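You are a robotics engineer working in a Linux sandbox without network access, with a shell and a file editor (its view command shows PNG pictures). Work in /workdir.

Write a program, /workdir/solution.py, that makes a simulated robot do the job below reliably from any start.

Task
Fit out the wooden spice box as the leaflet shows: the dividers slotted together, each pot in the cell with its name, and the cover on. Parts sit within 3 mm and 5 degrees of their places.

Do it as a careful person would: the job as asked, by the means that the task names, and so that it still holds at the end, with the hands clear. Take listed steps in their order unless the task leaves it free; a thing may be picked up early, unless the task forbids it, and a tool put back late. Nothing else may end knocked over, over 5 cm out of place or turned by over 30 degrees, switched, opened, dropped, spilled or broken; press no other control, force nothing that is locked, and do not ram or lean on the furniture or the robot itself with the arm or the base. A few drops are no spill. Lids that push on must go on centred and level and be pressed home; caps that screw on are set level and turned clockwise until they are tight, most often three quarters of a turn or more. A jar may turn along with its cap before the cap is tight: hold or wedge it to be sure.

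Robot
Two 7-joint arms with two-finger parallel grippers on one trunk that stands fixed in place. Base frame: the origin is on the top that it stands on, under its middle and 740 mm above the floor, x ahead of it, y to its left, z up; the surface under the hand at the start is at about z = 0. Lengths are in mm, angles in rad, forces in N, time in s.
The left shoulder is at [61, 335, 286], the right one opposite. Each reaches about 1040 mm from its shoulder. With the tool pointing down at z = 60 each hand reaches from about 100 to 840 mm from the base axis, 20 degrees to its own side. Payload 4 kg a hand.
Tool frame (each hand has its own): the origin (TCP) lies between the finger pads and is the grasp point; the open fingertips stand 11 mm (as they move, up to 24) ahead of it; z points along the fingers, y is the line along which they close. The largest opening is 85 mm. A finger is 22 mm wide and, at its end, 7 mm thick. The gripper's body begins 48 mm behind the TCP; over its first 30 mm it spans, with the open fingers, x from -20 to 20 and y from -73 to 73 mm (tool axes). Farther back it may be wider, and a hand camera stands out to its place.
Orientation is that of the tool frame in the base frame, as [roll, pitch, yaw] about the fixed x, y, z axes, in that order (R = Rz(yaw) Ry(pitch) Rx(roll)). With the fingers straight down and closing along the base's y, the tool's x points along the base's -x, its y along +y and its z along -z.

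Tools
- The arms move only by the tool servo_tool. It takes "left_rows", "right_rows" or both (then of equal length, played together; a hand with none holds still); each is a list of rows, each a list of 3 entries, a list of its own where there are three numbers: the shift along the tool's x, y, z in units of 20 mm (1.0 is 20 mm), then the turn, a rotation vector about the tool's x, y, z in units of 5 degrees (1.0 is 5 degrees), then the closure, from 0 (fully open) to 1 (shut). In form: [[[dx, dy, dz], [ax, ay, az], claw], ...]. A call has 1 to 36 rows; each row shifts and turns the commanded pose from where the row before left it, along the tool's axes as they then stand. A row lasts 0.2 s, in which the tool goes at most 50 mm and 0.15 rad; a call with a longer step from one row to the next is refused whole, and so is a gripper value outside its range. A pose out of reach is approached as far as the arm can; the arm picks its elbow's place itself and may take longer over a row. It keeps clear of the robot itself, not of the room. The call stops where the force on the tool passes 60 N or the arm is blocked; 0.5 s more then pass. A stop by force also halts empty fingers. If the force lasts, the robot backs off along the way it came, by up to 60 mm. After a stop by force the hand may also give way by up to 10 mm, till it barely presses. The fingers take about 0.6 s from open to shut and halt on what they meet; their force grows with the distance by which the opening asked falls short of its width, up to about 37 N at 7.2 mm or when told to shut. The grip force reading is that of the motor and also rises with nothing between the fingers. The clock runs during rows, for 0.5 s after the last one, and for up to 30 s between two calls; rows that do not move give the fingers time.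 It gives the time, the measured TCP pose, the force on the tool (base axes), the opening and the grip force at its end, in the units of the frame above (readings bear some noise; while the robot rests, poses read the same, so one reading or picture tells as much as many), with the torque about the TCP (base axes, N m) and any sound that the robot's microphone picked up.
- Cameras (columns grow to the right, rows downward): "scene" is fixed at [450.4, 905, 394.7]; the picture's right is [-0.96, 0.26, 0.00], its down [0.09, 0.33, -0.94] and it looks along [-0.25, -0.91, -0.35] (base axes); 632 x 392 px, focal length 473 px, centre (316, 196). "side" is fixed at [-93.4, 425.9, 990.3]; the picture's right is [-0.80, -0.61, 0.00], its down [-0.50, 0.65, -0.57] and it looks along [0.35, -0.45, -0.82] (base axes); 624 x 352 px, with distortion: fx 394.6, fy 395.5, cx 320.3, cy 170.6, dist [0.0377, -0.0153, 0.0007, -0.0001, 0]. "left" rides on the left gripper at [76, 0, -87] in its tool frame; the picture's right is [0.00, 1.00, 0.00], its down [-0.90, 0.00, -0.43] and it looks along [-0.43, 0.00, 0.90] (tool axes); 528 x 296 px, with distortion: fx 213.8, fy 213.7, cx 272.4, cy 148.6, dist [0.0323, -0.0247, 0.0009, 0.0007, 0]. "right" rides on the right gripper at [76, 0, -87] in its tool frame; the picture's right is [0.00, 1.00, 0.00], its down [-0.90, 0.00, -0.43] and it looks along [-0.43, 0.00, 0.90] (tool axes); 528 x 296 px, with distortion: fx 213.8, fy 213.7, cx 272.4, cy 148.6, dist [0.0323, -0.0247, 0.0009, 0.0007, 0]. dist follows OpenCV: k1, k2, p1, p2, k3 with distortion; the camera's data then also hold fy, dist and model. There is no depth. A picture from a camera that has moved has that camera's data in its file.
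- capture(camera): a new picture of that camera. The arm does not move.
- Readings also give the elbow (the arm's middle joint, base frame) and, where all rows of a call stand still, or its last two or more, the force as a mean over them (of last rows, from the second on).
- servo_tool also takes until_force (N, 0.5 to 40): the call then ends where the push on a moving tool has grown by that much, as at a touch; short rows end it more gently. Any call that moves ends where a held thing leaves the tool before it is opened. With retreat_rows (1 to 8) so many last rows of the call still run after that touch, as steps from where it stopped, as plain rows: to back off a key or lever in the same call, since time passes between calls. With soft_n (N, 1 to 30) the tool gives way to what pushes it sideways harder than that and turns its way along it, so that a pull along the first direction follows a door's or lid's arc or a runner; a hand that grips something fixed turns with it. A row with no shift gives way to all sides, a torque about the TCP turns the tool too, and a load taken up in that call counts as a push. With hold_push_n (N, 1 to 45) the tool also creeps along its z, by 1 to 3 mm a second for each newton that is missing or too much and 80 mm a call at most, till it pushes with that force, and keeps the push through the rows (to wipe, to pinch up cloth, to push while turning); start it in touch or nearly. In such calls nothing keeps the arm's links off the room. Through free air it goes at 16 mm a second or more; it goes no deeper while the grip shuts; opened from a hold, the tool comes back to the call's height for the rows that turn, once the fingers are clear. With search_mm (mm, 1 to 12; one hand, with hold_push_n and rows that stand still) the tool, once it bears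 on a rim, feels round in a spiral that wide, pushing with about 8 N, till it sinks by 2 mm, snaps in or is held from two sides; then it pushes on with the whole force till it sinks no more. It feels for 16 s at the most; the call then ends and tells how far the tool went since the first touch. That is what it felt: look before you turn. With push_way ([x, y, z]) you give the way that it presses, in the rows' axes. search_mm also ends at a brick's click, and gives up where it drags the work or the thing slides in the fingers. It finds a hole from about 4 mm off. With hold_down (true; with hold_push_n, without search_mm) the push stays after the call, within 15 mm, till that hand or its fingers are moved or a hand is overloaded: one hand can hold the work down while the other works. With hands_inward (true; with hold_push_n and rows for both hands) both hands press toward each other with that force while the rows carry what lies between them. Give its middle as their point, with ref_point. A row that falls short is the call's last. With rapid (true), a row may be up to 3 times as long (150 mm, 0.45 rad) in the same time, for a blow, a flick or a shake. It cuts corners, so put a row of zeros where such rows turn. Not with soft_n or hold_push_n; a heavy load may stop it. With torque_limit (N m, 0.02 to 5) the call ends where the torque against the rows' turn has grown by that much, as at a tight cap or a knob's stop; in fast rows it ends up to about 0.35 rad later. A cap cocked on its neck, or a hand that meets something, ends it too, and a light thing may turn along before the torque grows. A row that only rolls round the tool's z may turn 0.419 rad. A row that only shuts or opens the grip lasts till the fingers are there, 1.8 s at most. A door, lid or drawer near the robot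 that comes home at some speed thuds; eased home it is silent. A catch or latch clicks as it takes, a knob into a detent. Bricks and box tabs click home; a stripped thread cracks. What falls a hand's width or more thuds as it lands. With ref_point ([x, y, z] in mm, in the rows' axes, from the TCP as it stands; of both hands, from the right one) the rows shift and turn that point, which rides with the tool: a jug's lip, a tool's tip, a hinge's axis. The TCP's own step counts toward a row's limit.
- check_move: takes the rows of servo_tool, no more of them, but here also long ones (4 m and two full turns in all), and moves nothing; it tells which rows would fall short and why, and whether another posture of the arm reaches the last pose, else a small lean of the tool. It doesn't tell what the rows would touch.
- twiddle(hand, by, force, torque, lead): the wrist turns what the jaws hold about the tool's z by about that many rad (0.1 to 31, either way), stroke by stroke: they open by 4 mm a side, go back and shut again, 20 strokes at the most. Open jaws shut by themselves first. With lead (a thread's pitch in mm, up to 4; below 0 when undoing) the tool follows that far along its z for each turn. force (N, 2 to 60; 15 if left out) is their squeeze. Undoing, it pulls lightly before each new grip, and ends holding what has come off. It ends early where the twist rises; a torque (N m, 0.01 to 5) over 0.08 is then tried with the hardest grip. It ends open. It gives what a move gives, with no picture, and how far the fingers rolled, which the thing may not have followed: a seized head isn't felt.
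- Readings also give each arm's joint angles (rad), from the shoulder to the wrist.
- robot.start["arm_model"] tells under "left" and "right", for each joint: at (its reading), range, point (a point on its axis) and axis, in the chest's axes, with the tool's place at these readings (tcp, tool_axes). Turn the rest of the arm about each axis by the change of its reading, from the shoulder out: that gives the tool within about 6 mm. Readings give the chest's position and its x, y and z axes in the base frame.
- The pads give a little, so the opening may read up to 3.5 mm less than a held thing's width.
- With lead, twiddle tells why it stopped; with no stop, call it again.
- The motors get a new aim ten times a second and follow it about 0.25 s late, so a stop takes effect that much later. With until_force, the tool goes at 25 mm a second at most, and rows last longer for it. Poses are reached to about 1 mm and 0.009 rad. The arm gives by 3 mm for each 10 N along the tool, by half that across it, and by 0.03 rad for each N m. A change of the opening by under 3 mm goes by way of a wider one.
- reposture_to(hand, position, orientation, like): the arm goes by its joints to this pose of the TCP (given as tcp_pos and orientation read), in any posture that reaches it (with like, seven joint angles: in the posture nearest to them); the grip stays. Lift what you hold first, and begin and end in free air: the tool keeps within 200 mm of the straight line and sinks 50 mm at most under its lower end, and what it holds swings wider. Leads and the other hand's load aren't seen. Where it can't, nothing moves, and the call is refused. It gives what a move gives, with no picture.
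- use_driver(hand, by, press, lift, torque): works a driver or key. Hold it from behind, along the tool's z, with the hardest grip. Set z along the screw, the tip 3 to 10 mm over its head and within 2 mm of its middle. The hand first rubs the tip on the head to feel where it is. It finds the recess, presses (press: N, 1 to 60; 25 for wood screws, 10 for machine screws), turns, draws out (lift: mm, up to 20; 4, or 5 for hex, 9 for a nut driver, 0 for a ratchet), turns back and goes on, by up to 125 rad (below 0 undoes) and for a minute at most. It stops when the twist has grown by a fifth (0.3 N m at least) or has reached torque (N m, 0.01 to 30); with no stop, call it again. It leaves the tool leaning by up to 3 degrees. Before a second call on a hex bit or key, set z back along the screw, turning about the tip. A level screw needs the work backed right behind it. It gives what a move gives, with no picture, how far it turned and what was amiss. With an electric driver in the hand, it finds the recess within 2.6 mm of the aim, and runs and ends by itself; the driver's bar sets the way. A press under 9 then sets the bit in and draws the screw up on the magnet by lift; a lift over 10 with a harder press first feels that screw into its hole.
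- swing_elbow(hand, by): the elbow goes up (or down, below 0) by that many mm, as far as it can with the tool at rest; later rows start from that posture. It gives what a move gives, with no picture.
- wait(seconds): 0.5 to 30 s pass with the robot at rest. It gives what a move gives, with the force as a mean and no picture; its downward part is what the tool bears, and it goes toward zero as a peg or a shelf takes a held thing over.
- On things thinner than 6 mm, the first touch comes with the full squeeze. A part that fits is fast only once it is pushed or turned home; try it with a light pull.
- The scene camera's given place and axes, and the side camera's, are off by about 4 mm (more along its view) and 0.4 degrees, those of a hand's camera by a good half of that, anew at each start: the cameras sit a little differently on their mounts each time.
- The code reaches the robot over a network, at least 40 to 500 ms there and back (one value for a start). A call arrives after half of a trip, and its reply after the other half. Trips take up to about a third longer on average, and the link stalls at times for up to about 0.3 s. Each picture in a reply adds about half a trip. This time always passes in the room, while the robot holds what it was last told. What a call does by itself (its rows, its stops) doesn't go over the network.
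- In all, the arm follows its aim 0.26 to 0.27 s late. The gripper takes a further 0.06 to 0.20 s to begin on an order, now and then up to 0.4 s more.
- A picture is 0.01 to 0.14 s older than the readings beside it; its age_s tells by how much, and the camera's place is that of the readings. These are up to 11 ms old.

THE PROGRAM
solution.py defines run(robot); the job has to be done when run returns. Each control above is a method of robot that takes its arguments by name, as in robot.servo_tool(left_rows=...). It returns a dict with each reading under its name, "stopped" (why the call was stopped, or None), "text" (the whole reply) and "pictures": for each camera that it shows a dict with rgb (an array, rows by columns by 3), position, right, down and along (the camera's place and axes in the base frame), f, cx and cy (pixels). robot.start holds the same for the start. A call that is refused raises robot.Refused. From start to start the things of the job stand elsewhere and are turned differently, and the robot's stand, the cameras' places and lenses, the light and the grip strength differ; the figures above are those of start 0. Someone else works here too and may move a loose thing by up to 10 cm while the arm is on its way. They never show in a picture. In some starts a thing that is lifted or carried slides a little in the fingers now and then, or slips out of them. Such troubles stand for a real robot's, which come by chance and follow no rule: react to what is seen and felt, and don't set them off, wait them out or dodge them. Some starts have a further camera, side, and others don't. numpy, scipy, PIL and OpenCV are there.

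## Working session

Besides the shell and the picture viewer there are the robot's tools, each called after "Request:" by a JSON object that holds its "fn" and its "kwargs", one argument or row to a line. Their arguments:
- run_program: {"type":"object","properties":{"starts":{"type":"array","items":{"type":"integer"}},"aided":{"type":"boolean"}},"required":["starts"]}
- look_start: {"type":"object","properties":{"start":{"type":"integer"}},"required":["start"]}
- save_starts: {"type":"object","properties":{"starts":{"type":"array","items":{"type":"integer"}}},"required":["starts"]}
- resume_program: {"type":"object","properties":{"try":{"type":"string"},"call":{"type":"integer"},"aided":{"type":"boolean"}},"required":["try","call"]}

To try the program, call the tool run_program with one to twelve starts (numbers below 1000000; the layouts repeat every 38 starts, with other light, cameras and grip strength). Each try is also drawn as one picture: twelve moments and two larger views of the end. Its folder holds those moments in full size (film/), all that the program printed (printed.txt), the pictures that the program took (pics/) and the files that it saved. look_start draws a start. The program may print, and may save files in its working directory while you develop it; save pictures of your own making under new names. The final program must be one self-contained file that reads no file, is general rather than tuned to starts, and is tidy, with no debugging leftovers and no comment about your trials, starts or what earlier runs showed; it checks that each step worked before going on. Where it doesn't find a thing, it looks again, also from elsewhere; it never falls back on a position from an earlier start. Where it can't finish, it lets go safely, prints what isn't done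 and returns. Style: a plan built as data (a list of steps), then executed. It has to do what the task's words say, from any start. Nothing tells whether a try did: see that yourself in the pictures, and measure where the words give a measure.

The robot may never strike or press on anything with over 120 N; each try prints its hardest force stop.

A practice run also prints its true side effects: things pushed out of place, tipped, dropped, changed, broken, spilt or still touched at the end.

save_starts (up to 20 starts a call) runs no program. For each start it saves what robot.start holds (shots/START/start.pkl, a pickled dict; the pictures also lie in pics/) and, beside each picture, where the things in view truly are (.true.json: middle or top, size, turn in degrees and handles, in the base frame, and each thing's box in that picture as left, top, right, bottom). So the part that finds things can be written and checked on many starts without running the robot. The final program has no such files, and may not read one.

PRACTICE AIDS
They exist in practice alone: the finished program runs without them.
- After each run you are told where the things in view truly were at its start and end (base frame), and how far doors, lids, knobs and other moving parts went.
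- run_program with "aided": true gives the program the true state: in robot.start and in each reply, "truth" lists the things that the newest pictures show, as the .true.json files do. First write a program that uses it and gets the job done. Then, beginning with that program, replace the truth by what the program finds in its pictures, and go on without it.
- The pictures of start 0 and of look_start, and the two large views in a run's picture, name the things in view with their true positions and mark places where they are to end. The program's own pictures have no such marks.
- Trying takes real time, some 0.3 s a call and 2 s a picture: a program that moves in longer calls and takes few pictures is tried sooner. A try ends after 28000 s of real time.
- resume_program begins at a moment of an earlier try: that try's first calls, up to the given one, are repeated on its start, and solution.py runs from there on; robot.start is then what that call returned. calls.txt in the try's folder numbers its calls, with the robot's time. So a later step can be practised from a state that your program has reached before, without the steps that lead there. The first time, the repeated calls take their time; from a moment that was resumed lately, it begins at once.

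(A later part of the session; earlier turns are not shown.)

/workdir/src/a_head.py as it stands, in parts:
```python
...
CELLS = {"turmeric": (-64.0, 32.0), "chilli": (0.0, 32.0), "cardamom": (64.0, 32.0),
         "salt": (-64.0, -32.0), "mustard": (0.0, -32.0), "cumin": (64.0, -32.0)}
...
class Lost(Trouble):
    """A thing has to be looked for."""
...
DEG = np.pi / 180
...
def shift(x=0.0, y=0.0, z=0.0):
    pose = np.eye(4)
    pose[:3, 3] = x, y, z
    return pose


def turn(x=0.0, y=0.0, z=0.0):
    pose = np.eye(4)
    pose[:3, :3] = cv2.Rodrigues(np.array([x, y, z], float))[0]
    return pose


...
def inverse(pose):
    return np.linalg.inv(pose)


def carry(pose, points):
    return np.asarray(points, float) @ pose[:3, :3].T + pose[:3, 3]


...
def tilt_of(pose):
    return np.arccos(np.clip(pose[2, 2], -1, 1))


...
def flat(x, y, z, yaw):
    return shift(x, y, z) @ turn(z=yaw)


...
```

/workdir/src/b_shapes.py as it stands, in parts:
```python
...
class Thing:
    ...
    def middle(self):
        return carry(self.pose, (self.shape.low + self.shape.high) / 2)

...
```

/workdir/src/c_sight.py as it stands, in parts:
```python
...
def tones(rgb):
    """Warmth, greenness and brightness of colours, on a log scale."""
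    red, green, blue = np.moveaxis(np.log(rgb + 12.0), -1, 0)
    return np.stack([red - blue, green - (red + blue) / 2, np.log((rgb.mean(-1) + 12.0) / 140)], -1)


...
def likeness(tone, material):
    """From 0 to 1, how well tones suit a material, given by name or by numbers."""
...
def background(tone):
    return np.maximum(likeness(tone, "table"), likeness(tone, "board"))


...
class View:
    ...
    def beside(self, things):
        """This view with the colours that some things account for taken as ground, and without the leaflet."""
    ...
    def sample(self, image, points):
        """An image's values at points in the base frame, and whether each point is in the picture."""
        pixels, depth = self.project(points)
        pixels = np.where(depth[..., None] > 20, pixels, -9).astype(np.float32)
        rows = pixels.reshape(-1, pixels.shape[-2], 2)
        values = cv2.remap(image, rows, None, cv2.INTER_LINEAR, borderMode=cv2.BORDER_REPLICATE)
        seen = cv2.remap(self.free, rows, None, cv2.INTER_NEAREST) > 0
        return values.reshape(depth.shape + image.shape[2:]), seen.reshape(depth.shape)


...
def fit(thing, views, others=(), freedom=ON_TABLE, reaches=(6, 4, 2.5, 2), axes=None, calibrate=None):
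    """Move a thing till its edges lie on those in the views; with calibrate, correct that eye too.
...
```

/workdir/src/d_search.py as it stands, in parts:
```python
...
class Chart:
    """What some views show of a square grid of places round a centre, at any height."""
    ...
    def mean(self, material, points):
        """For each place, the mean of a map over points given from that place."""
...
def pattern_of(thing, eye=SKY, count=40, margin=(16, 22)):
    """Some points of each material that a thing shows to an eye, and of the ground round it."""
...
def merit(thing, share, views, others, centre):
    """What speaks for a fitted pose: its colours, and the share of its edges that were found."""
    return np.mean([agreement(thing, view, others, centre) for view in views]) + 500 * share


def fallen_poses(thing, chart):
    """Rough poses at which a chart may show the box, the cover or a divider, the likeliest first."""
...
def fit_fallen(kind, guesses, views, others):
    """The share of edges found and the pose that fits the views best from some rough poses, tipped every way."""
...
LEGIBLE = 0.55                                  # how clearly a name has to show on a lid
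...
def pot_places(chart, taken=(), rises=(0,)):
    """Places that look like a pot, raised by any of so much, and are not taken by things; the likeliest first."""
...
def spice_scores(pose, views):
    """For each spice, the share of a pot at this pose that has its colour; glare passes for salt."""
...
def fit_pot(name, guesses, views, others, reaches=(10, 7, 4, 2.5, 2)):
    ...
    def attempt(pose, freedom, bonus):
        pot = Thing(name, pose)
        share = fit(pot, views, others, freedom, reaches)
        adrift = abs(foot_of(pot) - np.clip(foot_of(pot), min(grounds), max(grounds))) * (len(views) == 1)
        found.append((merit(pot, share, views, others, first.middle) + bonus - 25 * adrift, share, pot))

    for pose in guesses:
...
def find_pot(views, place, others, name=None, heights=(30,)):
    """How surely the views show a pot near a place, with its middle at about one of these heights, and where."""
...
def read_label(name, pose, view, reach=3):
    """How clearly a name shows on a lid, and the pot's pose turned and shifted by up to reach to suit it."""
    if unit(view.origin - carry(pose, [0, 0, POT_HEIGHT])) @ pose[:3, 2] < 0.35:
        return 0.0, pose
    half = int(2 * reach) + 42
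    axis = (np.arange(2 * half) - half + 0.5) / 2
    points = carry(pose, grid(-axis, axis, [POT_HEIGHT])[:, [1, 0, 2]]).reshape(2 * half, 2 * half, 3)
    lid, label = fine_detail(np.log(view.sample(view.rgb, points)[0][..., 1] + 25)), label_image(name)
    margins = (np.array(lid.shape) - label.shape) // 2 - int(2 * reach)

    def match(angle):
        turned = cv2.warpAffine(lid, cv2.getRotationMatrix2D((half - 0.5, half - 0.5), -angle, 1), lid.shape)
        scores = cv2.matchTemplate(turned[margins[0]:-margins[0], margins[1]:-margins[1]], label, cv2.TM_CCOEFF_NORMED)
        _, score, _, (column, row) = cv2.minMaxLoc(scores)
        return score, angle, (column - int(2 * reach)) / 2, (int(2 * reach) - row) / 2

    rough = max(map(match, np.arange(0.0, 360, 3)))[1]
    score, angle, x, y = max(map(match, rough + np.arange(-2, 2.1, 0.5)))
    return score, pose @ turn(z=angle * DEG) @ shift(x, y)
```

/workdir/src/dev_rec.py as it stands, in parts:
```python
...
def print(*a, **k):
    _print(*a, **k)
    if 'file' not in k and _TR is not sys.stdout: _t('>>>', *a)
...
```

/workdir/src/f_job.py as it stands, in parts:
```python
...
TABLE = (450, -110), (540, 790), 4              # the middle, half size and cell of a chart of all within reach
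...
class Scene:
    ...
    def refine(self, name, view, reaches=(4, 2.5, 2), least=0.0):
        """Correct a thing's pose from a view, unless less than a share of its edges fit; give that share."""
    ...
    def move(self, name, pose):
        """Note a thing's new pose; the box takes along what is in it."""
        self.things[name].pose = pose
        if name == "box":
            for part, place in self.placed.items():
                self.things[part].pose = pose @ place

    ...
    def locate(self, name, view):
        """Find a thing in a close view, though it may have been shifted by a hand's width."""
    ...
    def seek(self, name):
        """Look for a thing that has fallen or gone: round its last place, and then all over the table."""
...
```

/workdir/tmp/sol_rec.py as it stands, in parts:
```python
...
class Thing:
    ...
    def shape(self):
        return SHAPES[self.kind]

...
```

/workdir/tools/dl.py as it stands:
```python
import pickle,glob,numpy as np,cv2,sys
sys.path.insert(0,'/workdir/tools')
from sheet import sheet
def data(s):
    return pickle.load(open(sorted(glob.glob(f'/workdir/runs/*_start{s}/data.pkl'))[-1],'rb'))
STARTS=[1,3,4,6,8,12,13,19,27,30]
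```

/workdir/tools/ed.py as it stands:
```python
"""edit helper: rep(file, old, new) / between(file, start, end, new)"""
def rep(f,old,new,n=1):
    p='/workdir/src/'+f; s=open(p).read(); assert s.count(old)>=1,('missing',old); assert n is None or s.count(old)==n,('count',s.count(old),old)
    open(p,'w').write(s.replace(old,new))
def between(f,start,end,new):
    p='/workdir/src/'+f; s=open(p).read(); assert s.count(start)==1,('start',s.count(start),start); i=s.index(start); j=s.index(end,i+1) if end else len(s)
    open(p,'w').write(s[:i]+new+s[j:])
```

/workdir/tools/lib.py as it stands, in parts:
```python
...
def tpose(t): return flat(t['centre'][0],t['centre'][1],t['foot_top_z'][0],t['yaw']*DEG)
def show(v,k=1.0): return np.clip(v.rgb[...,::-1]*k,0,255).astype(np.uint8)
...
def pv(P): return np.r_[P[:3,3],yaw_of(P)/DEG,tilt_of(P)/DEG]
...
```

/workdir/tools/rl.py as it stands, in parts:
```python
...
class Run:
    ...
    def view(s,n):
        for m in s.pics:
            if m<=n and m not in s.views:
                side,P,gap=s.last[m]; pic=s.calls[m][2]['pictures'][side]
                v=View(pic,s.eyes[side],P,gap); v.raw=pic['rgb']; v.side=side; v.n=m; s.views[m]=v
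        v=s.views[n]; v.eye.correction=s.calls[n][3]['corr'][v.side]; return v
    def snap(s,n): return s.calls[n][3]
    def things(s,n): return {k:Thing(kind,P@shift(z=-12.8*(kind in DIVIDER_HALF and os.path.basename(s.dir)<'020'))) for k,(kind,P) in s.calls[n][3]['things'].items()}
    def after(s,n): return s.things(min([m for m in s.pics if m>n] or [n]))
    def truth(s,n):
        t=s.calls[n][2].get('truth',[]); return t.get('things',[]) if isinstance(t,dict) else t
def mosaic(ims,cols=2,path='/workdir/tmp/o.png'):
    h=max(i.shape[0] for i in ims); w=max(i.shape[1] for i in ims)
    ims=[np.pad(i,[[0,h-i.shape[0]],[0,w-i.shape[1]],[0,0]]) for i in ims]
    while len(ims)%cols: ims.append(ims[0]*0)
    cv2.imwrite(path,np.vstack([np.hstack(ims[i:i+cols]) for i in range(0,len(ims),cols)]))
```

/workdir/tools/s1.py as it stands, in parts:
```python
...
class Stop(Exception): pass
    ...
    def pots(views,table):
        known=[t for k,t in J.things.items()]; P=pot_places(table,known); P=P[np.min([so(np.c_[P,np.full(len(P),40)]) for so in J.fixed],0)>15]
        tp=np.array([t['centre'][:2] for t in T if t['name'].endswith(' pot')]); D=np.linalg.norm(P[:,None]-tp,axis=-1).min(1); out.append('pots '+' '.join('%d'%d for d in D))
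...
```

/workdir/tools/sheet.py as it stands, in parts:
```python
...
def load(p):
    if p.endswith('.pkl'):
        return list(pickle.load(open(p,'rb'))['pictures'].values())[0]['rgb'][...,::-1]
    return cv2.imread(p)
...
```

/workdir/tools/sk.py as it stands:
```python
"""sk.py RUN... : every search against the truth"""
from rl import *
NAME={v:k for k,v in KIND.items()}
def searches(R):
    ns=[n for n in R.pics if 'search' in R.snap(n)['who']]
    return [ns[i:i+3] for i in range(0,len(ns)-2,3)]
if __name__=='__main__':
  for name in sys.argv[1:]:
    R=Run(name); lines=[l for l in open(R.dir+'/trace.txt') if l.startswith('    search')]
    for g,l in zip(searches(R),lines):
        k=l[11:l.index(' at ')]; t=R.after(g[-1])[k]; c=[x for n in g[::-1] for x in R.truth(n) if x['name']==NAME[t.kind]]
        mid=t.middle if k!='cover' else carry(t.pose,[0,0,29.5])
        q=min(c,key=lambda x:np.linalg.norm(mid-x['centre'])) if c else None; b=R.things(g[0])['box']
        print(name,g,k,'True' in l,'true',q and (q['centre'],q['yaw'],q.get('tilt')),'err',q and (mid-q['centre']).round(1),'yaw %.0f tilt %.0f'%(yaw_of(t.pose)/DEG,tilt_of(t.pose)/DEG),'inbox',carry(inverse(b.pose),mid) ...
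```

```bash
cd /workdir/tools; cat > dbg1.py <<'E'
from rl import *
import lib
_m=merit
def merit2(thing,share,views,others,centre):
    m=_m(thing,share,views,others,centre)
    print('   ',thing.middle.round(),'tilt %.0f'%(tilt_of(thing.pose)/DEG),'share %.2f merit %.0f'%(share,m),'label %.2f'%max(read_label(thing.kind,thing.pose,v)[0] for v in views),thing.kind)
    return m
lib.merit=merit2
for d,n in (('022_start4',32),('022_start20',28),('019_start3',29),('020_start2',29)):
    R=Run(d); v=R.view(n); T=R.after(n+12); known=[t for k,t in T.items() if k not in CELLS]
    x=[x for x in R.truth(n) if 'mustard' in x['name']][0]; print(d,n,x['centre'])
    find_pot([v],np.array(x['centre'][:2])+[2,-3],known)
    p=Thing('mustard',tpose(x)); print(' true:'); merit2(p,fit(p,[v],known),[v],known,p.middle)
    pts=dict(pattern_of(Thing('salt',p.pose),v.origin,count=400))['salt']; side=pts[pts[:,2]<x['foot_top_z'][0]+36]
    if len(side): t=tones(v.sample(v.rgb,side)[0]); print(' side tones',np.percentile(t,[10,50,90],axis=0).T.round(2).tolist())
E
python3 dbg1.py
```

```text
022_start4 32 [537.0, -480.0, 24.0]
    [ 535. -480.   22.] tilt 1 share 0.62 merit 1047 label 0.76 mustard
    [ 535. -480.   22.] tilt 1 share 0.62 merit 1047 label 0.76 mustard
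    [ 531. -479.   21.] tilt 16 share 0.54 merit 1152 label 0.63 mustard
    [ 514. -459.  -12.] tilt 117 share 0.55 merit 1161 label 0.00 mustard
    [ 527. -472.   31.] tilt 44 share 0.49 merit 1217 label 0.61 mustard
    [ 535. -483.   26.] tilt 11 share 0.48 merit 950 label 0.63 mustard
    [ 536. -480.   24.] tilt 0 share 0.58 merit 1035 label 0.77 mustard
    [ 542. -486.   36.] tilt 0 share 0.42 merit 797 label 0.64 mustard
 true:
    [ 536. -480.   24.] tilt 0 share 0.59 merit 1086 label 0.78 mustard
 side tones [[0.09, 0.1, 0.12], [-0.01, -0.0, 0.01], [-1.17, -1.14, -1.11]]
022_start20 28 [656.0, -627.0, 24.0]
    [ 656. -626.   25.] tilt 1 share 0.76 merit 1325 label 0.84 mustard
    [ 654. -615.   32.] tilt 45 share 0.63 merit 1560 label 0.62 mustard
    [ 657. -626.   26.] tilt 9 share 0.55 merit 1322 label 0.63 mustard
    [ 656. -626.   25.] tilt 1 share 0.76 merit 1325 label 0.84 mustard
    [ 656. -626.   26.] tilt 9 share 0.53 merit 1374 label 0.56 mustard
    [ 656. -626.   23.] tilt 95 share 0.43 merit 827 label 0.00 mustard
    [ 656. -626.   24.] tilt 0 share 0.74 merit 1331 label 0.84 mustard
    [ 656. -635.   36.] tilt 0 share 0.43 merit 1021 label 0.61 mustard
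 true:
    [ 656. -626.   24.] tilt 0 share 0.77 merit 1410 label 0.84 mustard
 side tones [[0.1, 0.13, 0.16], [-0.01, -0.0, 0.0], [-1.19, -1.15, -0.97]]
019_start3 29 [263.0, -580.0, 24.0]
    [ 263. -577.   21.] tilt 2 share 0.72 merit 1576 label 0.77 mustard
    [ 264. -580.   26.] tilt 10 share 0.59 merit 1581 label 0.78 mustard
    [ 266. -578.   20.] tilt 100 share 0.40 merit 1004 label 0.00 mustard
    [ 271. -570.   28.] tilt 42 share 0.60 merit 1742 label 0.39 mustard
    [ 260. -581.   27.] tilt 99 share 0.49 merit 943 label 0.00 mustard
    [ 263. -577.   21.] tilt 2 share 0.72 merit 1576 label 0.77 mustard
    [ 262. -579.   24.] tilt 0 share 0.77 merit 1562 label 0.79 mustard
    [ 258. -586.   36.] tilt 0 share 0.42 merit 1221 label 0.55 mustard
 true:
    [ 262. -579.   24.] tilt 0 share 0.78 merit 1639 label 0.79 mustard
 side tones [[0.07, 0.13, 0.18], [-0.02, -0.02, -0.0], [-1.16, -1.04, -0.91]]
020_start2 29 [509.0, -549.0, 24.0]
    [ 507. -551.   27.] tilt 6 share 0.58 merit 1426 label 0.75 mustard
    [ 509. -550.   25.] tilt 2 share 0.71 merit 1541 label 0.76 mustard
    [ 507. -551.   27.] tilt 6 share 0.58 merit 1426 label 0.75 mustard
    [ 507. -537.   31.] tilt 44 share 0.50 merit 1667 label 0.47 mustard
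    [ 502. -549.   27.] tilt 109 share 0.36 merit 931 label 0.00 mustard
    [ 508. -547.   20.] tilt 95 share 0.36 merit 924 label 0.00 mustard
    [ 508. -548.   24.] tilt 0 share 0.70 merit 1541 label 0.77 mustard
    [ 509. -557.   36.] tilt 0 share 0.42 merit 1303 label 0.69 mustard
 true:
    [ 508. -548.   24.] tilt 0 share 0.71 merit 1633 label 0.75 mustard
 side tones [[0.13, 0.17, 0.21], [-0.01, 0.0, 0.02], [-1.22, -1.19, -1.16]]
```

```bash
cd /workdir/tools; cat > id1.py <<'E'
"""label and colour scores of all names in hover / near views"""
from rl import *
runs=[d for d in sorted(os.listdir('/workdir/runs')) if d[:3] in('019','020','021')]
part=int(sys.argv[1]); out=[]
for d in runs[part::2]:
    R=Run(d); L=open(R.dir+'/trace.txt').read().split('\n')
    for i,l in enumerate(L):
        if ' PIC ' in l and (l.endswith('hover') or l.endswith('pick_up')) and 'refine' in L[i+1]:
            w=L[i+1].split(); name=w[1]
            if name not in CELLS: continue
            n=int(l.split()[0][1:]); v=R.view(n); pose=R.after(n)[name].pose
            if tilt_of(pose)>1 and False: continue
            lab=[read_label(k,pose,v)[0] for k in CELLS]; col=list(spice_scores(pose,[v]).values())
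            out.append((d,n,name,l.endswith('hover'),tilt_of(pose),float(w[2]),lab,col))
pickle.dump(out,open(f'/workdir/tmp/id{part}.pkl','wb'))
E
(python3 id1.py 0 &) ; python3 id1.py 1; sleep 10; python3 - <<'E'
import pickle,numpy as np
np.set_printoptions(precision=2,suppress=True,linewidth=200)
N=['turmeric','chilli','cardamom','salt','mustard','cumin']
O=pickle.load(open('/workdir/tmp/id0.pkl','rb'))+pickle.load(open('/workdir/tmp/id1.pkl','rb'))
for hv in (True,False):
  for k,name in enumerate(N):
    S=[o for o in O if o[2]==name and o[3]==hv and o[4]<0.5 and o[5]>.5]
    L=np.array([o[6] for o in S]); C=np.array([o[7] for o in S])
    oth=np.delete(L,k,1).max(1)
    print('hover' if hv else 'near ',name.ljust(9),len(S),'own',np.percentile(L[:,k],[0,10,50]),'others max',L.max(0),'own-oth',np.percentile(L[:,k]-oth,[0,10,50]),'col own',np.percentile(C[:,k],[0,10,50]),'max',C.max(0))
E
```

```text
hover turmeric  30 own [0.67 0.75 0.87] others max [0.91 0.38 0.79 0.29 0.68 0.42] own-oth [0.08 0.1  0.12] col own [0.19 0.26 0.45] max [0.54 0.   0.04 0.2  0.01 0.17]
hover chilli    15 own [0.79 0.81 0.85] others max [0.55 0.9  0.51 0.37 0.57 0.69] own-oth [0.16 0.17 0.18] col own [0.4  0.45 0.5 ] max [0.   0.55 0.01 0.12 0.01 0.04]
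hover cardamom  15 own [0.75 0.83 0.88] others max [0.75 0.35 0.9  0.24 0.72 0.46] own-oth [0.1  0.11 0.16] col own [0.4  0.43 0.48] max [0.02 0.   0.56 0.15 0.   0.03]
hover salt      20 own [0.8  0.82 0.84] others max [0.24 0.38 0.26 0.9  0.26 0.43] own-oth [0.4  0.42 0.45] col own [0.06 0.26 0.32] max [0.   0.   0.01 0.37 0.03 0.05]
hover mustard   19 own [0.73 0.78 0.83] others max [0.74 0.51 0.78 0.22 0.87 0.58] own-oth [0.03 0.05 0.08] col own [0.26 0.37 0.43] max [0.   0.04 0.01 0.26 0.49 0.14]
hover cumin     18 own [0.77 0.8  0.88] others max [0.62 0.67 0.59 0.34 0.59 0.92] own-oth [0.16 0.18 0.24] col own [0.15 0.31 0.42] max [0.09 0.02 0.01 0.18 0.06 0.61]
near  turmeric  86 own [0.   0.62 0.87] others max [0.96 0.39 0.81 0.29 0.7  0.43] own-oth [0.   0.08 0.23] col own [0.   0.12 0.41] max [0.58 0.01 0.04 0.26 0.03 0.55]
near  chilli    75 own [0.   0.79 0.87] others max [0.57 0.92 0.52 0.35 0.58 0.69] own-oth [0.   0.17 0.22] col own [0.   0.33 0.47] max [0.   0.6  0.01 0.16 0.09 0.09]
near  cardamom  78 own [0.5  0.78 0.89] others max [0.76 0.38 0.94 0.27 0.72 0.45] own-oth [0.   0.13 0.22] col own [0.   0.29 0.47] max [0.02 0.   0.58 0.23 0.04 0.12]
near  salt      75 own [0.   0.79 0.84] others max [0.28 0.39 0.26 0.89 0.27 0.44] own-oth [-0.07  0.39  0.44] col own [0.   0.17 0.27] max [0.02 0.06 0.03 0.37 0.19 0.17]
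near  mustard   74 own [0.46 0.76 0.85] others max [0.75 0.51 0.78 0.25 0.9  0.57] own-oth [-0.02  0.06  0.18] col own [0.04 0.29 0.41] max [0.   0.03 0.02 0.25 0.51 0.21]
near  cumin     77 own [0.   0.82 0.89] others max [0.63 0.67 0.59 0.34 0.6  0.95] own-oth [0.   0.2  0.32] col own [0.15 0.29 0.47] max [0.09 0.03 0.01 0.23 0.22 0.62]
```

```bash
cd /workdir/tools; cat > tn.py <<'E'
from rl import *
runs=[d for d in sorted(os.listdir('/workdir/runs')) if d[:3] in('021',)]
S={k:[[],[]] for k in CELLS}
for d in runs:
    R=Run(d); L=open(R.dir+'/trace.txt').read().split('\n')
    for i,l in enumerate(L):
        if ' PIC ' in l and l.endswith('hover') and 'refine' in L[i+1]:
            w=L[i+1].split(); name=w[1]
            if name not in CELLS or float(w[2])<.6: continue
            n=int(l.split()[0][1:]); v=R.view(n); pose=R.after(n)[name].pose
            pts=dict(pattern_of(Thing('salt',pose),v.origin,count=600))['salt']; loc=carry(inverse(pose),pts); side=pts[(loc[:,2]<35)&(loc[:,2]>1)]
            if len(side)>20:
                rgb,seen=v.sample(v.rgb,side); t=tones(rgb[seen]); S[name][int(tilt_of(pose)>1)].append(np.r_[np.median(t,0),likeness(t,name).mean(),background(t).mean()])
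for k in S:
    for j in (0,1):
        if S[k][j]: print(k.ljust(9),'lying' if j else 'up   ',len(S[k][j]),np.percentile(S[k][j],[10,50,90],axis=0).T.round(2).tolist())
E
python3 tn.py
```

```text
turmeric  up    1 [[0.58, 0.58, 0.58], [0.04, 0.04, 0.04], [-0.92, -0.92, -0.92], [0.01, 0.01, 0.01], [0.0, 0.0, 0.0]]
turmeric  lying 2 [[1.46, 1.49, 1.51], [0.31, 0.32, 0.33], [-0.06, -0.05, -0.04], [0.96, 0.97, 0.98], [0.0, 0.0, 0.0]]
chilli    up    1 [[1.14, 1.14, 1.14], [-0.4, -0.4, -0.4], [-0.81, -0.81, -0.81], [0.69, 0.69, 0.69], [0.0, 0.0, 0.0]]
chilli    lying 5 [[0.82, 0.9, 1.03], [-0.33, -0.3, -0.25], [-0.56, -0.51, -0.34], [0.87, 0.9, 0.97], [0.0, 0.0, 0.0]]
cardamom  up    1 [[0.36, 0.36, 0.36], [0.2, 0.2, 0.2], [-0.81, -0.81, -0.81], [0.7, 0.7, 0.7], [0.0, 0.0, 0.0]]
cardamom  lying 3 [[0.54, 0.55, 0.56], [0.24, 0.25, 0.25], [-0.14, -0.13, -0.1], [0.95, 0.96, 0.97], [0.0, 0.0, 0.0]]
salt      up    4 [[0.18, 0.18, 0.21], [-0.02, -0.01, -0.0], [-0.33, -0.15, 0.05], [0.62, 0.89, 0.96], [0.03, 0.28, 0.66]]
salt      lying 2 [[0.23, 0.23, 0.23], [-0.03, -0.03, -0.03], [0.32, 0.35, 0.37], [0.97, 0.97, 0.97], [0.0, 0.0, 0.0]]
mustard   up    1 [[0.1, 0.1, 0.1], [-0.02, -0.02, -0.02], [-1.22, -1.22, -1.22], [0.12, 0.12, 0.12], [0.78, 0.78, 0.78]]
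mustard   lying 2 [[0.31, 0.31, 0.31], [-0.04, -0.03, -0.03], [-0.8, -0.73, -0.67], [0.72, 0.76, 0.79], [0.02, 0.03, 0.04]]
cumin     up    3 [[0.39, 0.48, 0.51], [0.0, 0.01, 0.02], [-0.85, -0.77, -0.74], [0.39, 0.59, 0.85], [0.0, 0.0, 0.0]]
```

```bash
cd /workdir/tools; python3 - <<'E'
from ed import *
rep('c_sight.py','''        rows = pixels.reshape(-1, pixels.shape[-2], 2)
        values = cv2.remap(image, rows, None, cv2.INTER_LINEAR, borderMode=cv2.BORDER_REPLICATE)
        seen = cv2.remap(self.free, rows, None, cv2.INTER_NEAREST) > 0
        return values.reshape(depth.shape + image.shape[2:]), seen.reshape(depth.shape)
''','''        rows = np.resize(pixels, (depth.size // 256 + 1, 256, 2))
        values = cv2.remap(image, rows, None, cv2.INTER_LINEAR, borderMode=cv2.BORDER_REPLICATE)
        seen = cv2.remap(self.free, rows, None, cv2.INTER_NEAREST) > 0
        return np.resize(values, depth.shape + image.shape[2:]), np.resize(seen, depth.shape)
''')
rep('d_search.py','''        found.append((merit(pot, share, views, others, first.middle) + bonus - 25 * adrift, share, pot))
''','''        bonus += 2500 * max(LEGIBLE, *(read_label(name, pot.pose, view)[0] for view in views)) - 25 * adrift
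        found.append((merit(pot, share, views, others, first.middle) + bonus, share, pot))
''')
rep('d_search.py','''    return score, pose @ turn(z=angle * DEG) @ shift(x, y)
''','''    return score, pose @ turn(z=angle * DEG) @ shift(x, y)


def name_scores(pose, views, farther=()):
    """For each spice, how well a pot's label and colour suit it; farther views count for the colour alone."""
    colours = spice_scores(pose, [*views, *farther])
    return {name: np.log(colours[name] + 0.02) + 8 * max(LEGIBLE, *(read_label(name, pose, view)[0] for view in views))
            for name in CELLS}


def name_of(pose, views):
    scores = name_scores(pose, views)
    return max(scores, key=scores.get)
''')
E
cd /workdir; grep -n "def rep" -A8 tools/ed.py; cd tools; (python3 s2.py 0 > ../tmp/a0.txt 2>&1 &) ; python3 s2.py 1 > ../tmp/a1.txt 2>&1; sleep 5; cat ../tmp/a0.txt ../tmp/a1.txt
```

```text
2:def rep(f,old,new,n=1):
3-    p='/workdir/src/'+f; s=open(p).read(); assert s.count(old)>=1,('missing',old); assert n is None or s.count(old)==n,('count',s.count(old),old)
4-    open(p,'w').write(s.replace(old,new))
5-def between(f,start,end,new):
6-    p='/workdir/src/'+f; s=open(p).read(); assert s.count(start)==1,('start',s.count(start),start); i=s.index(start); j=s.index(end,i+1) if end else len(s)
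7-    open(p,'w').write(s[:i]+new+s[j:])
019_start3 31 cardamom share 0.31 err [ 1. -3.  5.] tilt 4/0 ['salt', 'cardamom'] margin -2.2
019_start32 29 cardamom share 0.42 err [ 0. -0. -0.] tilt 0/0 ['salt', 'cardamom'] margin -0.6
019_start34 33 cardamom share 0.41 err [ 2. -2.  4.] tilt 5/0 ['salt', 'cardamom'] margin -2.0
020_start11 51 mustard share 0.59 err [-1. -0. -0.] tilt 0/0 ['salt', 'mustard'] margin -0.3
020_start7 27 turmeric share 0.51 err [-1.  1. -0.] tilt 0/0 ['salt', 'turmeric'] margin -0.4
bad 5 of 72 198s
019_start12 29 turmeric share 0.46 err [ 2. -1.  4.] tilt 4/0 ['salt', 'turmeric'] margin -1.6
020_start2 27 turmeric share 0.65 err [-0.  1. -0.] tilt 0/0 ['salt', 'turmeric'] margin -0.6
022_start13 38 turmeric share 0.36 err [-1.  1. -0.] tilt 0/0 ['turmeric', 'salt'] margin 0.3
022_start13 43 chilli share 0.40 err [ 4. -7. 12.] tilt 0/0 ['salt', 'chilli'] margin -1.6
022_start27 29 turmeric share 0.68 err [-0.  0. -0.] tilt 0/0 ['salt', 'cumin'] margin -1.7
022_start27 31 mustard share 0.66 err [ 0.  0. -0.] tilt 0/0 ['salt', 'mustard'] margin -0.4
bad 6 of 79 222s
```

```bash
cd /workdir/tools; grep -n "name_scores\|name_of" ../src/*.py; python3 - <<'E'
from ed import *
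between('f_job.py','''        labels = [[read_label(name, pot.pose, view) for name in CELLS]''','''    def refine(self''','''        scores = [[*name_scores(pot.pose, [view], views).values()] for pot, view in zip(pots, close)]
        for name, row in zip(CELLS, linear_sum_assignment(np.transpose(scores), maximize=True)[1]):
            clearness, pose = read_label(name, pots[row].pose, close[row])
            self.things[name] = Thing(name, pose if clearness > LEGIBLE else pots[row].pose)

''')
between('f_job.py','''    def locate_pot(self''','''    def locate(self''','''    def check_name(self, name, view):
        """If the pot taken for this one clearly bears another name, the two change places in the notes."""
        pot = self.things[name]
        other = self.things[name_of(pot.pose, [view])]
        if other is not pot and read_label(other.kind, pot.pose, view)[0] > LEGIBLE + 0.15:
            pot.pose, other.pose = other.pose, pot.pose
            raise Lost(name)

    def locate_pot(self, name, view):
        pot, others = self.things[name], self.others(name)
        if self.refine(name, view, (7, 4, 2.5, 2), least=0.5) >= 0.5:
            return self.check_name(name, view)
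        for place in pot_places(Chart([view.beside(others)], pot.middle[:2], 170, 3), others)[:2]:
            share, pose = find_pot([view], place, others, name)
            unmoved = np.linalg.norm(Thing(name, pose).middle - pot.middle) < 10
            if share > 0.3 and unmoved or share > 0.45 and name_of(pose, [view]) == name:
                return self.move(name, pose)
        raise Lost(name)

''')
between('f_job.py','''        if name in CELLS:
            fits = [find_pot(views, place, others, name, (24''','''    def seek(self''','''        if name in CELLS:
            fits = (find_pot(views, place, others, name, (24, 35, 46, 58, 80))
                    for place in pot_places(chart, rises=(0, 25, 50))[:4])
        else:
            fits = [fit_fallen(thing.kind, fallen_poses(thing, chart)[:3], views, others)]
        for share, pose in fits:
            if share > 0.45 and (name not in CELLS or name_of(pose, views) == name):
                self.move(name, pose)
                return True
        return False

''')
E
cat > sk2.py <<'E'
"""sk2.py PART : every recorded pot search, candidate by candidate, against the truth"""
from rl import *
from sk import searches
import time
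runs=[d for d in sorted(os.listdir('/workdir/runs')) if d[:3] in('019','020','022')]
jobs=[]
for d in runs:
    lines=[l for l in open(f'/workdir/runs/{d}/trace.txt') if l.startswith('    search')]
    if any(l[11:l.index(' at ')] in CELLS for l in lines): jobs.append((d,lines))
for d,lines in jobs[int(sys.argv[1])::2]:
    R=Run(d); cnt={}
    for g,l in zip(searches(R),lines):
        k=l[11:l.index(' at ')]; cnt[k]=cnt.get(k,0)+1
        if k not in CELLS or cnt[k]>2: continue
        place=np.array(l[l.index('[')+1:l.index(']')].split(),float); T=R.things(g[0]); others=[t for n,t in T.items() if n!=k]
        V=[R.view(n) for n in g]; c=[x for n in g[::-1] for x in R.truth(n) if x['name']==k+' pot']
        chart=Chart([v.beside(others) for v in V],place,240,3); out=[]; t0=time.time()
        for p in pot_places(chart,rises=(0,25,50))[:4]:
            share,pose=find_pot(V,p,others,k,(24,35,46,58,80)); sc=name_scores(pose,V); o=max(sc,key=sc.get)
            e=np.linalg.norm(Thing(k,pose).middle-c[0]['centre']) if c else -1
            out.append('%.2f %s(%.1f) e%.0f t%.0f'%(share,o[:4],sc[k]-max(s for n,s in sc.items() if n!=k),e,tilt_of(pose)/DEG))
            if share>.45 and o==k: out[-1]+=' *'; break
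        print(d,g[0],k,c and (c[0]['centre'],c[0]['tilt']),' | '.join(out),'%.0fs'%(time.time()-t0),flush=True)
E
(python3 sk2.py 0 > ../tmp/a0.txt 2>&1 &) ; timeout 560 python3 sk2.py 1 > ../tmp/a1.txt 2>&1; sleep 5; cat ../tmp/a0.txt ../tmp/a1.txt
```

```text
../src/d_search.py:299:def name_scores(pose, views, farther=()):
../src/d_search.py:306:def name_of(pose, views):
../src/d_search.py:307:    scores = name_scores(pose, views)
020_start11 211 turmeric ([294.0, -258.0, 24.0], 0) 0.87 turm(3.4) e2 t0 * 13s
020_start11 291 salt ([266.0, -259.0, 24.0], 0) 0.85 salt(4.6) e1 t0 * 14s
020_start11 334 mustard ([414.0, -348.0, 36.0], 0) 0.86 must(3.6) e1 t0 * 11s
022_start13 211 turmeric ([209.0, -240.0, 36.0], 0) 0.89 turm(3.5) e1 t0 * 14s
022_start27 380 cumin ([190.0, -287.0, 24.0], 0) 0.91 cumi(4.5) e1 t0 * 13s
022_start27 415 cumin ([175.0, -659.0, 24.0], 0) 0.87 cumi(3.8) e1 t0 * 13s
022_start4 244 chilli ([438.0, -464.0, 24.0], 0) 0.89 chil(4.7) e1 t0 * 12s
022_start4 303 cardamom ([370.0, -284.0, 32.0], 0) 0.86 card(3.9) e1 t0 * 11s
022_start4 374 mustard ([538.0, -444.0, 24.0], 0) 0.85 must(3.1) e1 t0 * 11s
022_start4 406 mustard ([538.0, -444.0, 24.0], 0) 0.88 must(3.2) e1 t0 * 11s
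020_start2 187 turmeric ([476.0, -208.0, 25.0], 90) 0.75 turm(3.3) e1 t90 * 12s
020_start2 229 turmeric ([223.0, 300.0, 25.0], 90) 0.88 turm(3.0) e1 t90 * 12s
020_start2 334 chilli ([360.0, -201.0, 41.0], 50) 0.89 chil(4.4) e1 t50 * 11s
020_start2 374 cardamom ([364.0, -201.0, 41.0], 45) 0.80 card(4.4) e1 t46 * 11s
020_start2 410 salt ([287.0, -283.0, 24.0], 0) 0.90 salt(2.9) e1 t0 * 12s
022_start20 332 turmeric ([563.0, -257.0, 24.0], 0) 0.83 turm(2.2) e1 t0 * 13s
022_start20 350 turmeric ([563.0, -257.0, 24.0], 0) 0.82 turm(1.5) e1 t0 * 13s
022_start20 411 cardamom ([432.0, -179.0, 25.0], 90) 0.82 card(3.2) e1 t90 * 9s
022_start20 455 cardamom ([511.0, -732.0, 24.0], 0) 0.85 card(4.1) e1 t0 * 11s
022_start20 525 salt ([499.0, -116.0, 25.0], 90) 0.89 turm(0.0) e2 t90 | 0.08 must(-1.6) e269 t90 | 0.15 must(-1.1) e302 t0 | 0.07 must(-1.5) e235 t90 41s
022_start20 543 salt ([499.0, -116.0, 25.0], 90) 0.71 must(-3.6) e534 t0 | 0.06 turm(0.0) e795 t90 | 0.18 salt(1.8) e715 t90 | 0.62 cumi(-2.5) e421 t0 35s
022_start33 190 turmeric ([571.0, -409.0, 36.0], 0) 0.84 turm(3.2) e1 t0 * 12s
022_start33 299 mustard ([364.0, -303.0, 32.0], 0) 0.74 must(2.1) e0 t0 * 12s
022_start33 341 cumin ([400.0, -356.0, 32.0], 0) 0.79 cumi(3.1) e1 t0 * 12s
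022_start8 174 turmeric ([476.0, -164.0, 25.0], 90) 0.81 turm(2.5) e1 t90 * 9s
022_start8 219 turmeric ([317.0, -564.0, 24.0], 0) 0.81 turm(2.4) e1 t0 * 13s
022_start8 282 cardamom ([603.0, -222.0, 25.0], 90) 0.66 card(3.3) e1 t90 * 10s
022_start8 327 cardamom ([318.0, -564.0, 24.0], 0) 0.81 card(3.5) e1 t0 * 11s
022_start8 407 cumin ([426.0, -510.0, 24.0], 180) 0.83 cumi(1.9) e1 t180 * 9s
022_start8 450 cumin ([487.0, -756.0, 25.0], 90) 0.79 cumi(2.3) e1 t90 * 8s
```

```bash
cd /workdir/tools; python3 - <<'E'
from rl import *
R=Run('022_start20'); ns=[n for n in R.pics if 524<n<548]; print([(n,R.snap(n)['who'][-2:]) for n in ns])
T=R.things(525); T['mustard'].pose=flat(656,-627,0,-76*DEG); others=[t for k,t in T.items() if k!='salt']
V=[R.view(n) for n in ns if 'look_out' in R.snap(n)['who']]
print(pot_places(Chart([v.beside(others) for v in V],*TABLE))[:6])
pose=shift(499,-116,24.5)@turn(y=90*DEG)@shift(z=-24)
for n in ns[:3]:
    v=R.view(n); pts=dict(pattern_of(Thing('salt',pose),v.origin,count=200))['salt']; print(n,v.sample(v.rgb,pts)[1].mean())
mosaic([show(R.view(n),1.1) for n in ns[:6]],3)
E
```

```text
[(525, ['search', 'look_at']), (527, ['search', 'look_at']), (529, ['search', 'look_at']), (531, ['seek', 'look_out']), (533, ['seek', 'look_out']), (536, ['seek', 'look_out']), (538, ['seek', 'look_out']), (540, ['seek', 'look_out']), (543, ['search', 'look_at']), (545, ['search', 'look_at']), (547, ['search', 'look_at'])]
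[[ 662. -628.]
 [ 482. -132.]
 [ 402. -284.]
 [ 410. -888.]
 [ 818. -888.]
 [ 978. -728.]]
525 0.255
527 0.01
529 0.93
```

View /workdir/tmp/o.png

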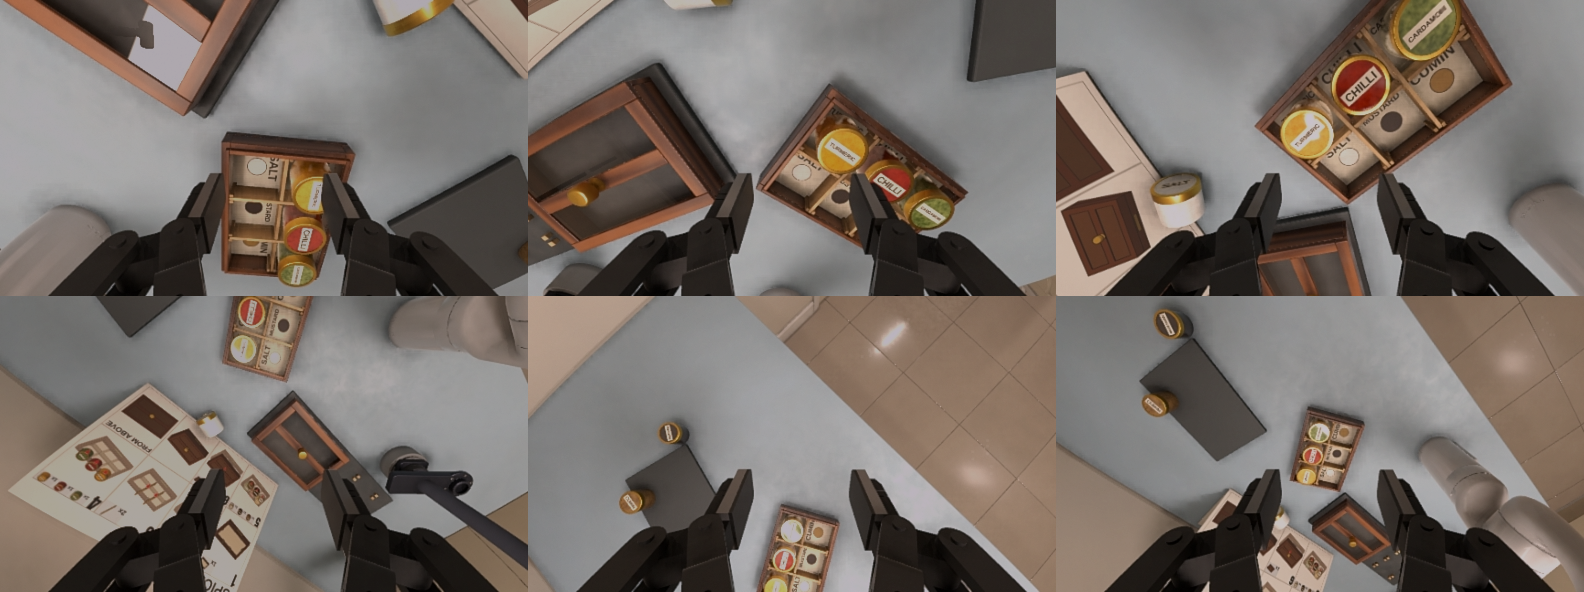

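```bash
cd /workdir/tools; python3 - <<'E'
from rl import *
R=Run('022_start20'); T=R.things(525); others=[t for k,t in T.items() if k!='salt']; V=[R.view(n) for n in (525,527,529)]
chart=Chart([v.beside(others) for v in V],[365.3,-255.1],240,3); p=pot_places(chart,rises=(0,25,50))[0]
share,pose=find_pot(V,p,others,'salt',(24,35,46,58,80)); print(share,pv(pose),spice_scores(pose,V))
for v in V:
    pts=dict(pattern_of(Thing('salt',pose),v.origin,count=200))['salt']; rgb,seen=v.sample(v.rgb,pts); print(seen.mean(), np.median(tones(rgb[seen]),0) if seen.any() else '', read_label('salt',pose,v)[0])
E
```

```text
0.8916666666666667 [486.79 -94.1   24.5   26.59  90.  ] {'turmeric': np.float64(0.0), 'chilli': np.float64(0.0), 'cardamom': np.float64(0.0), 'salt': np.float64(0.0), 'mustard': np.float64(0.0), 'cumin': np.float64(0.0)}
0.11 [ 0.02 -0.02  0.18] 0.0
0.005 [0.08 0.01 0.23] 0.0
0.455 [ 0.17 -0.    0.21] 0.5040607452392578
```

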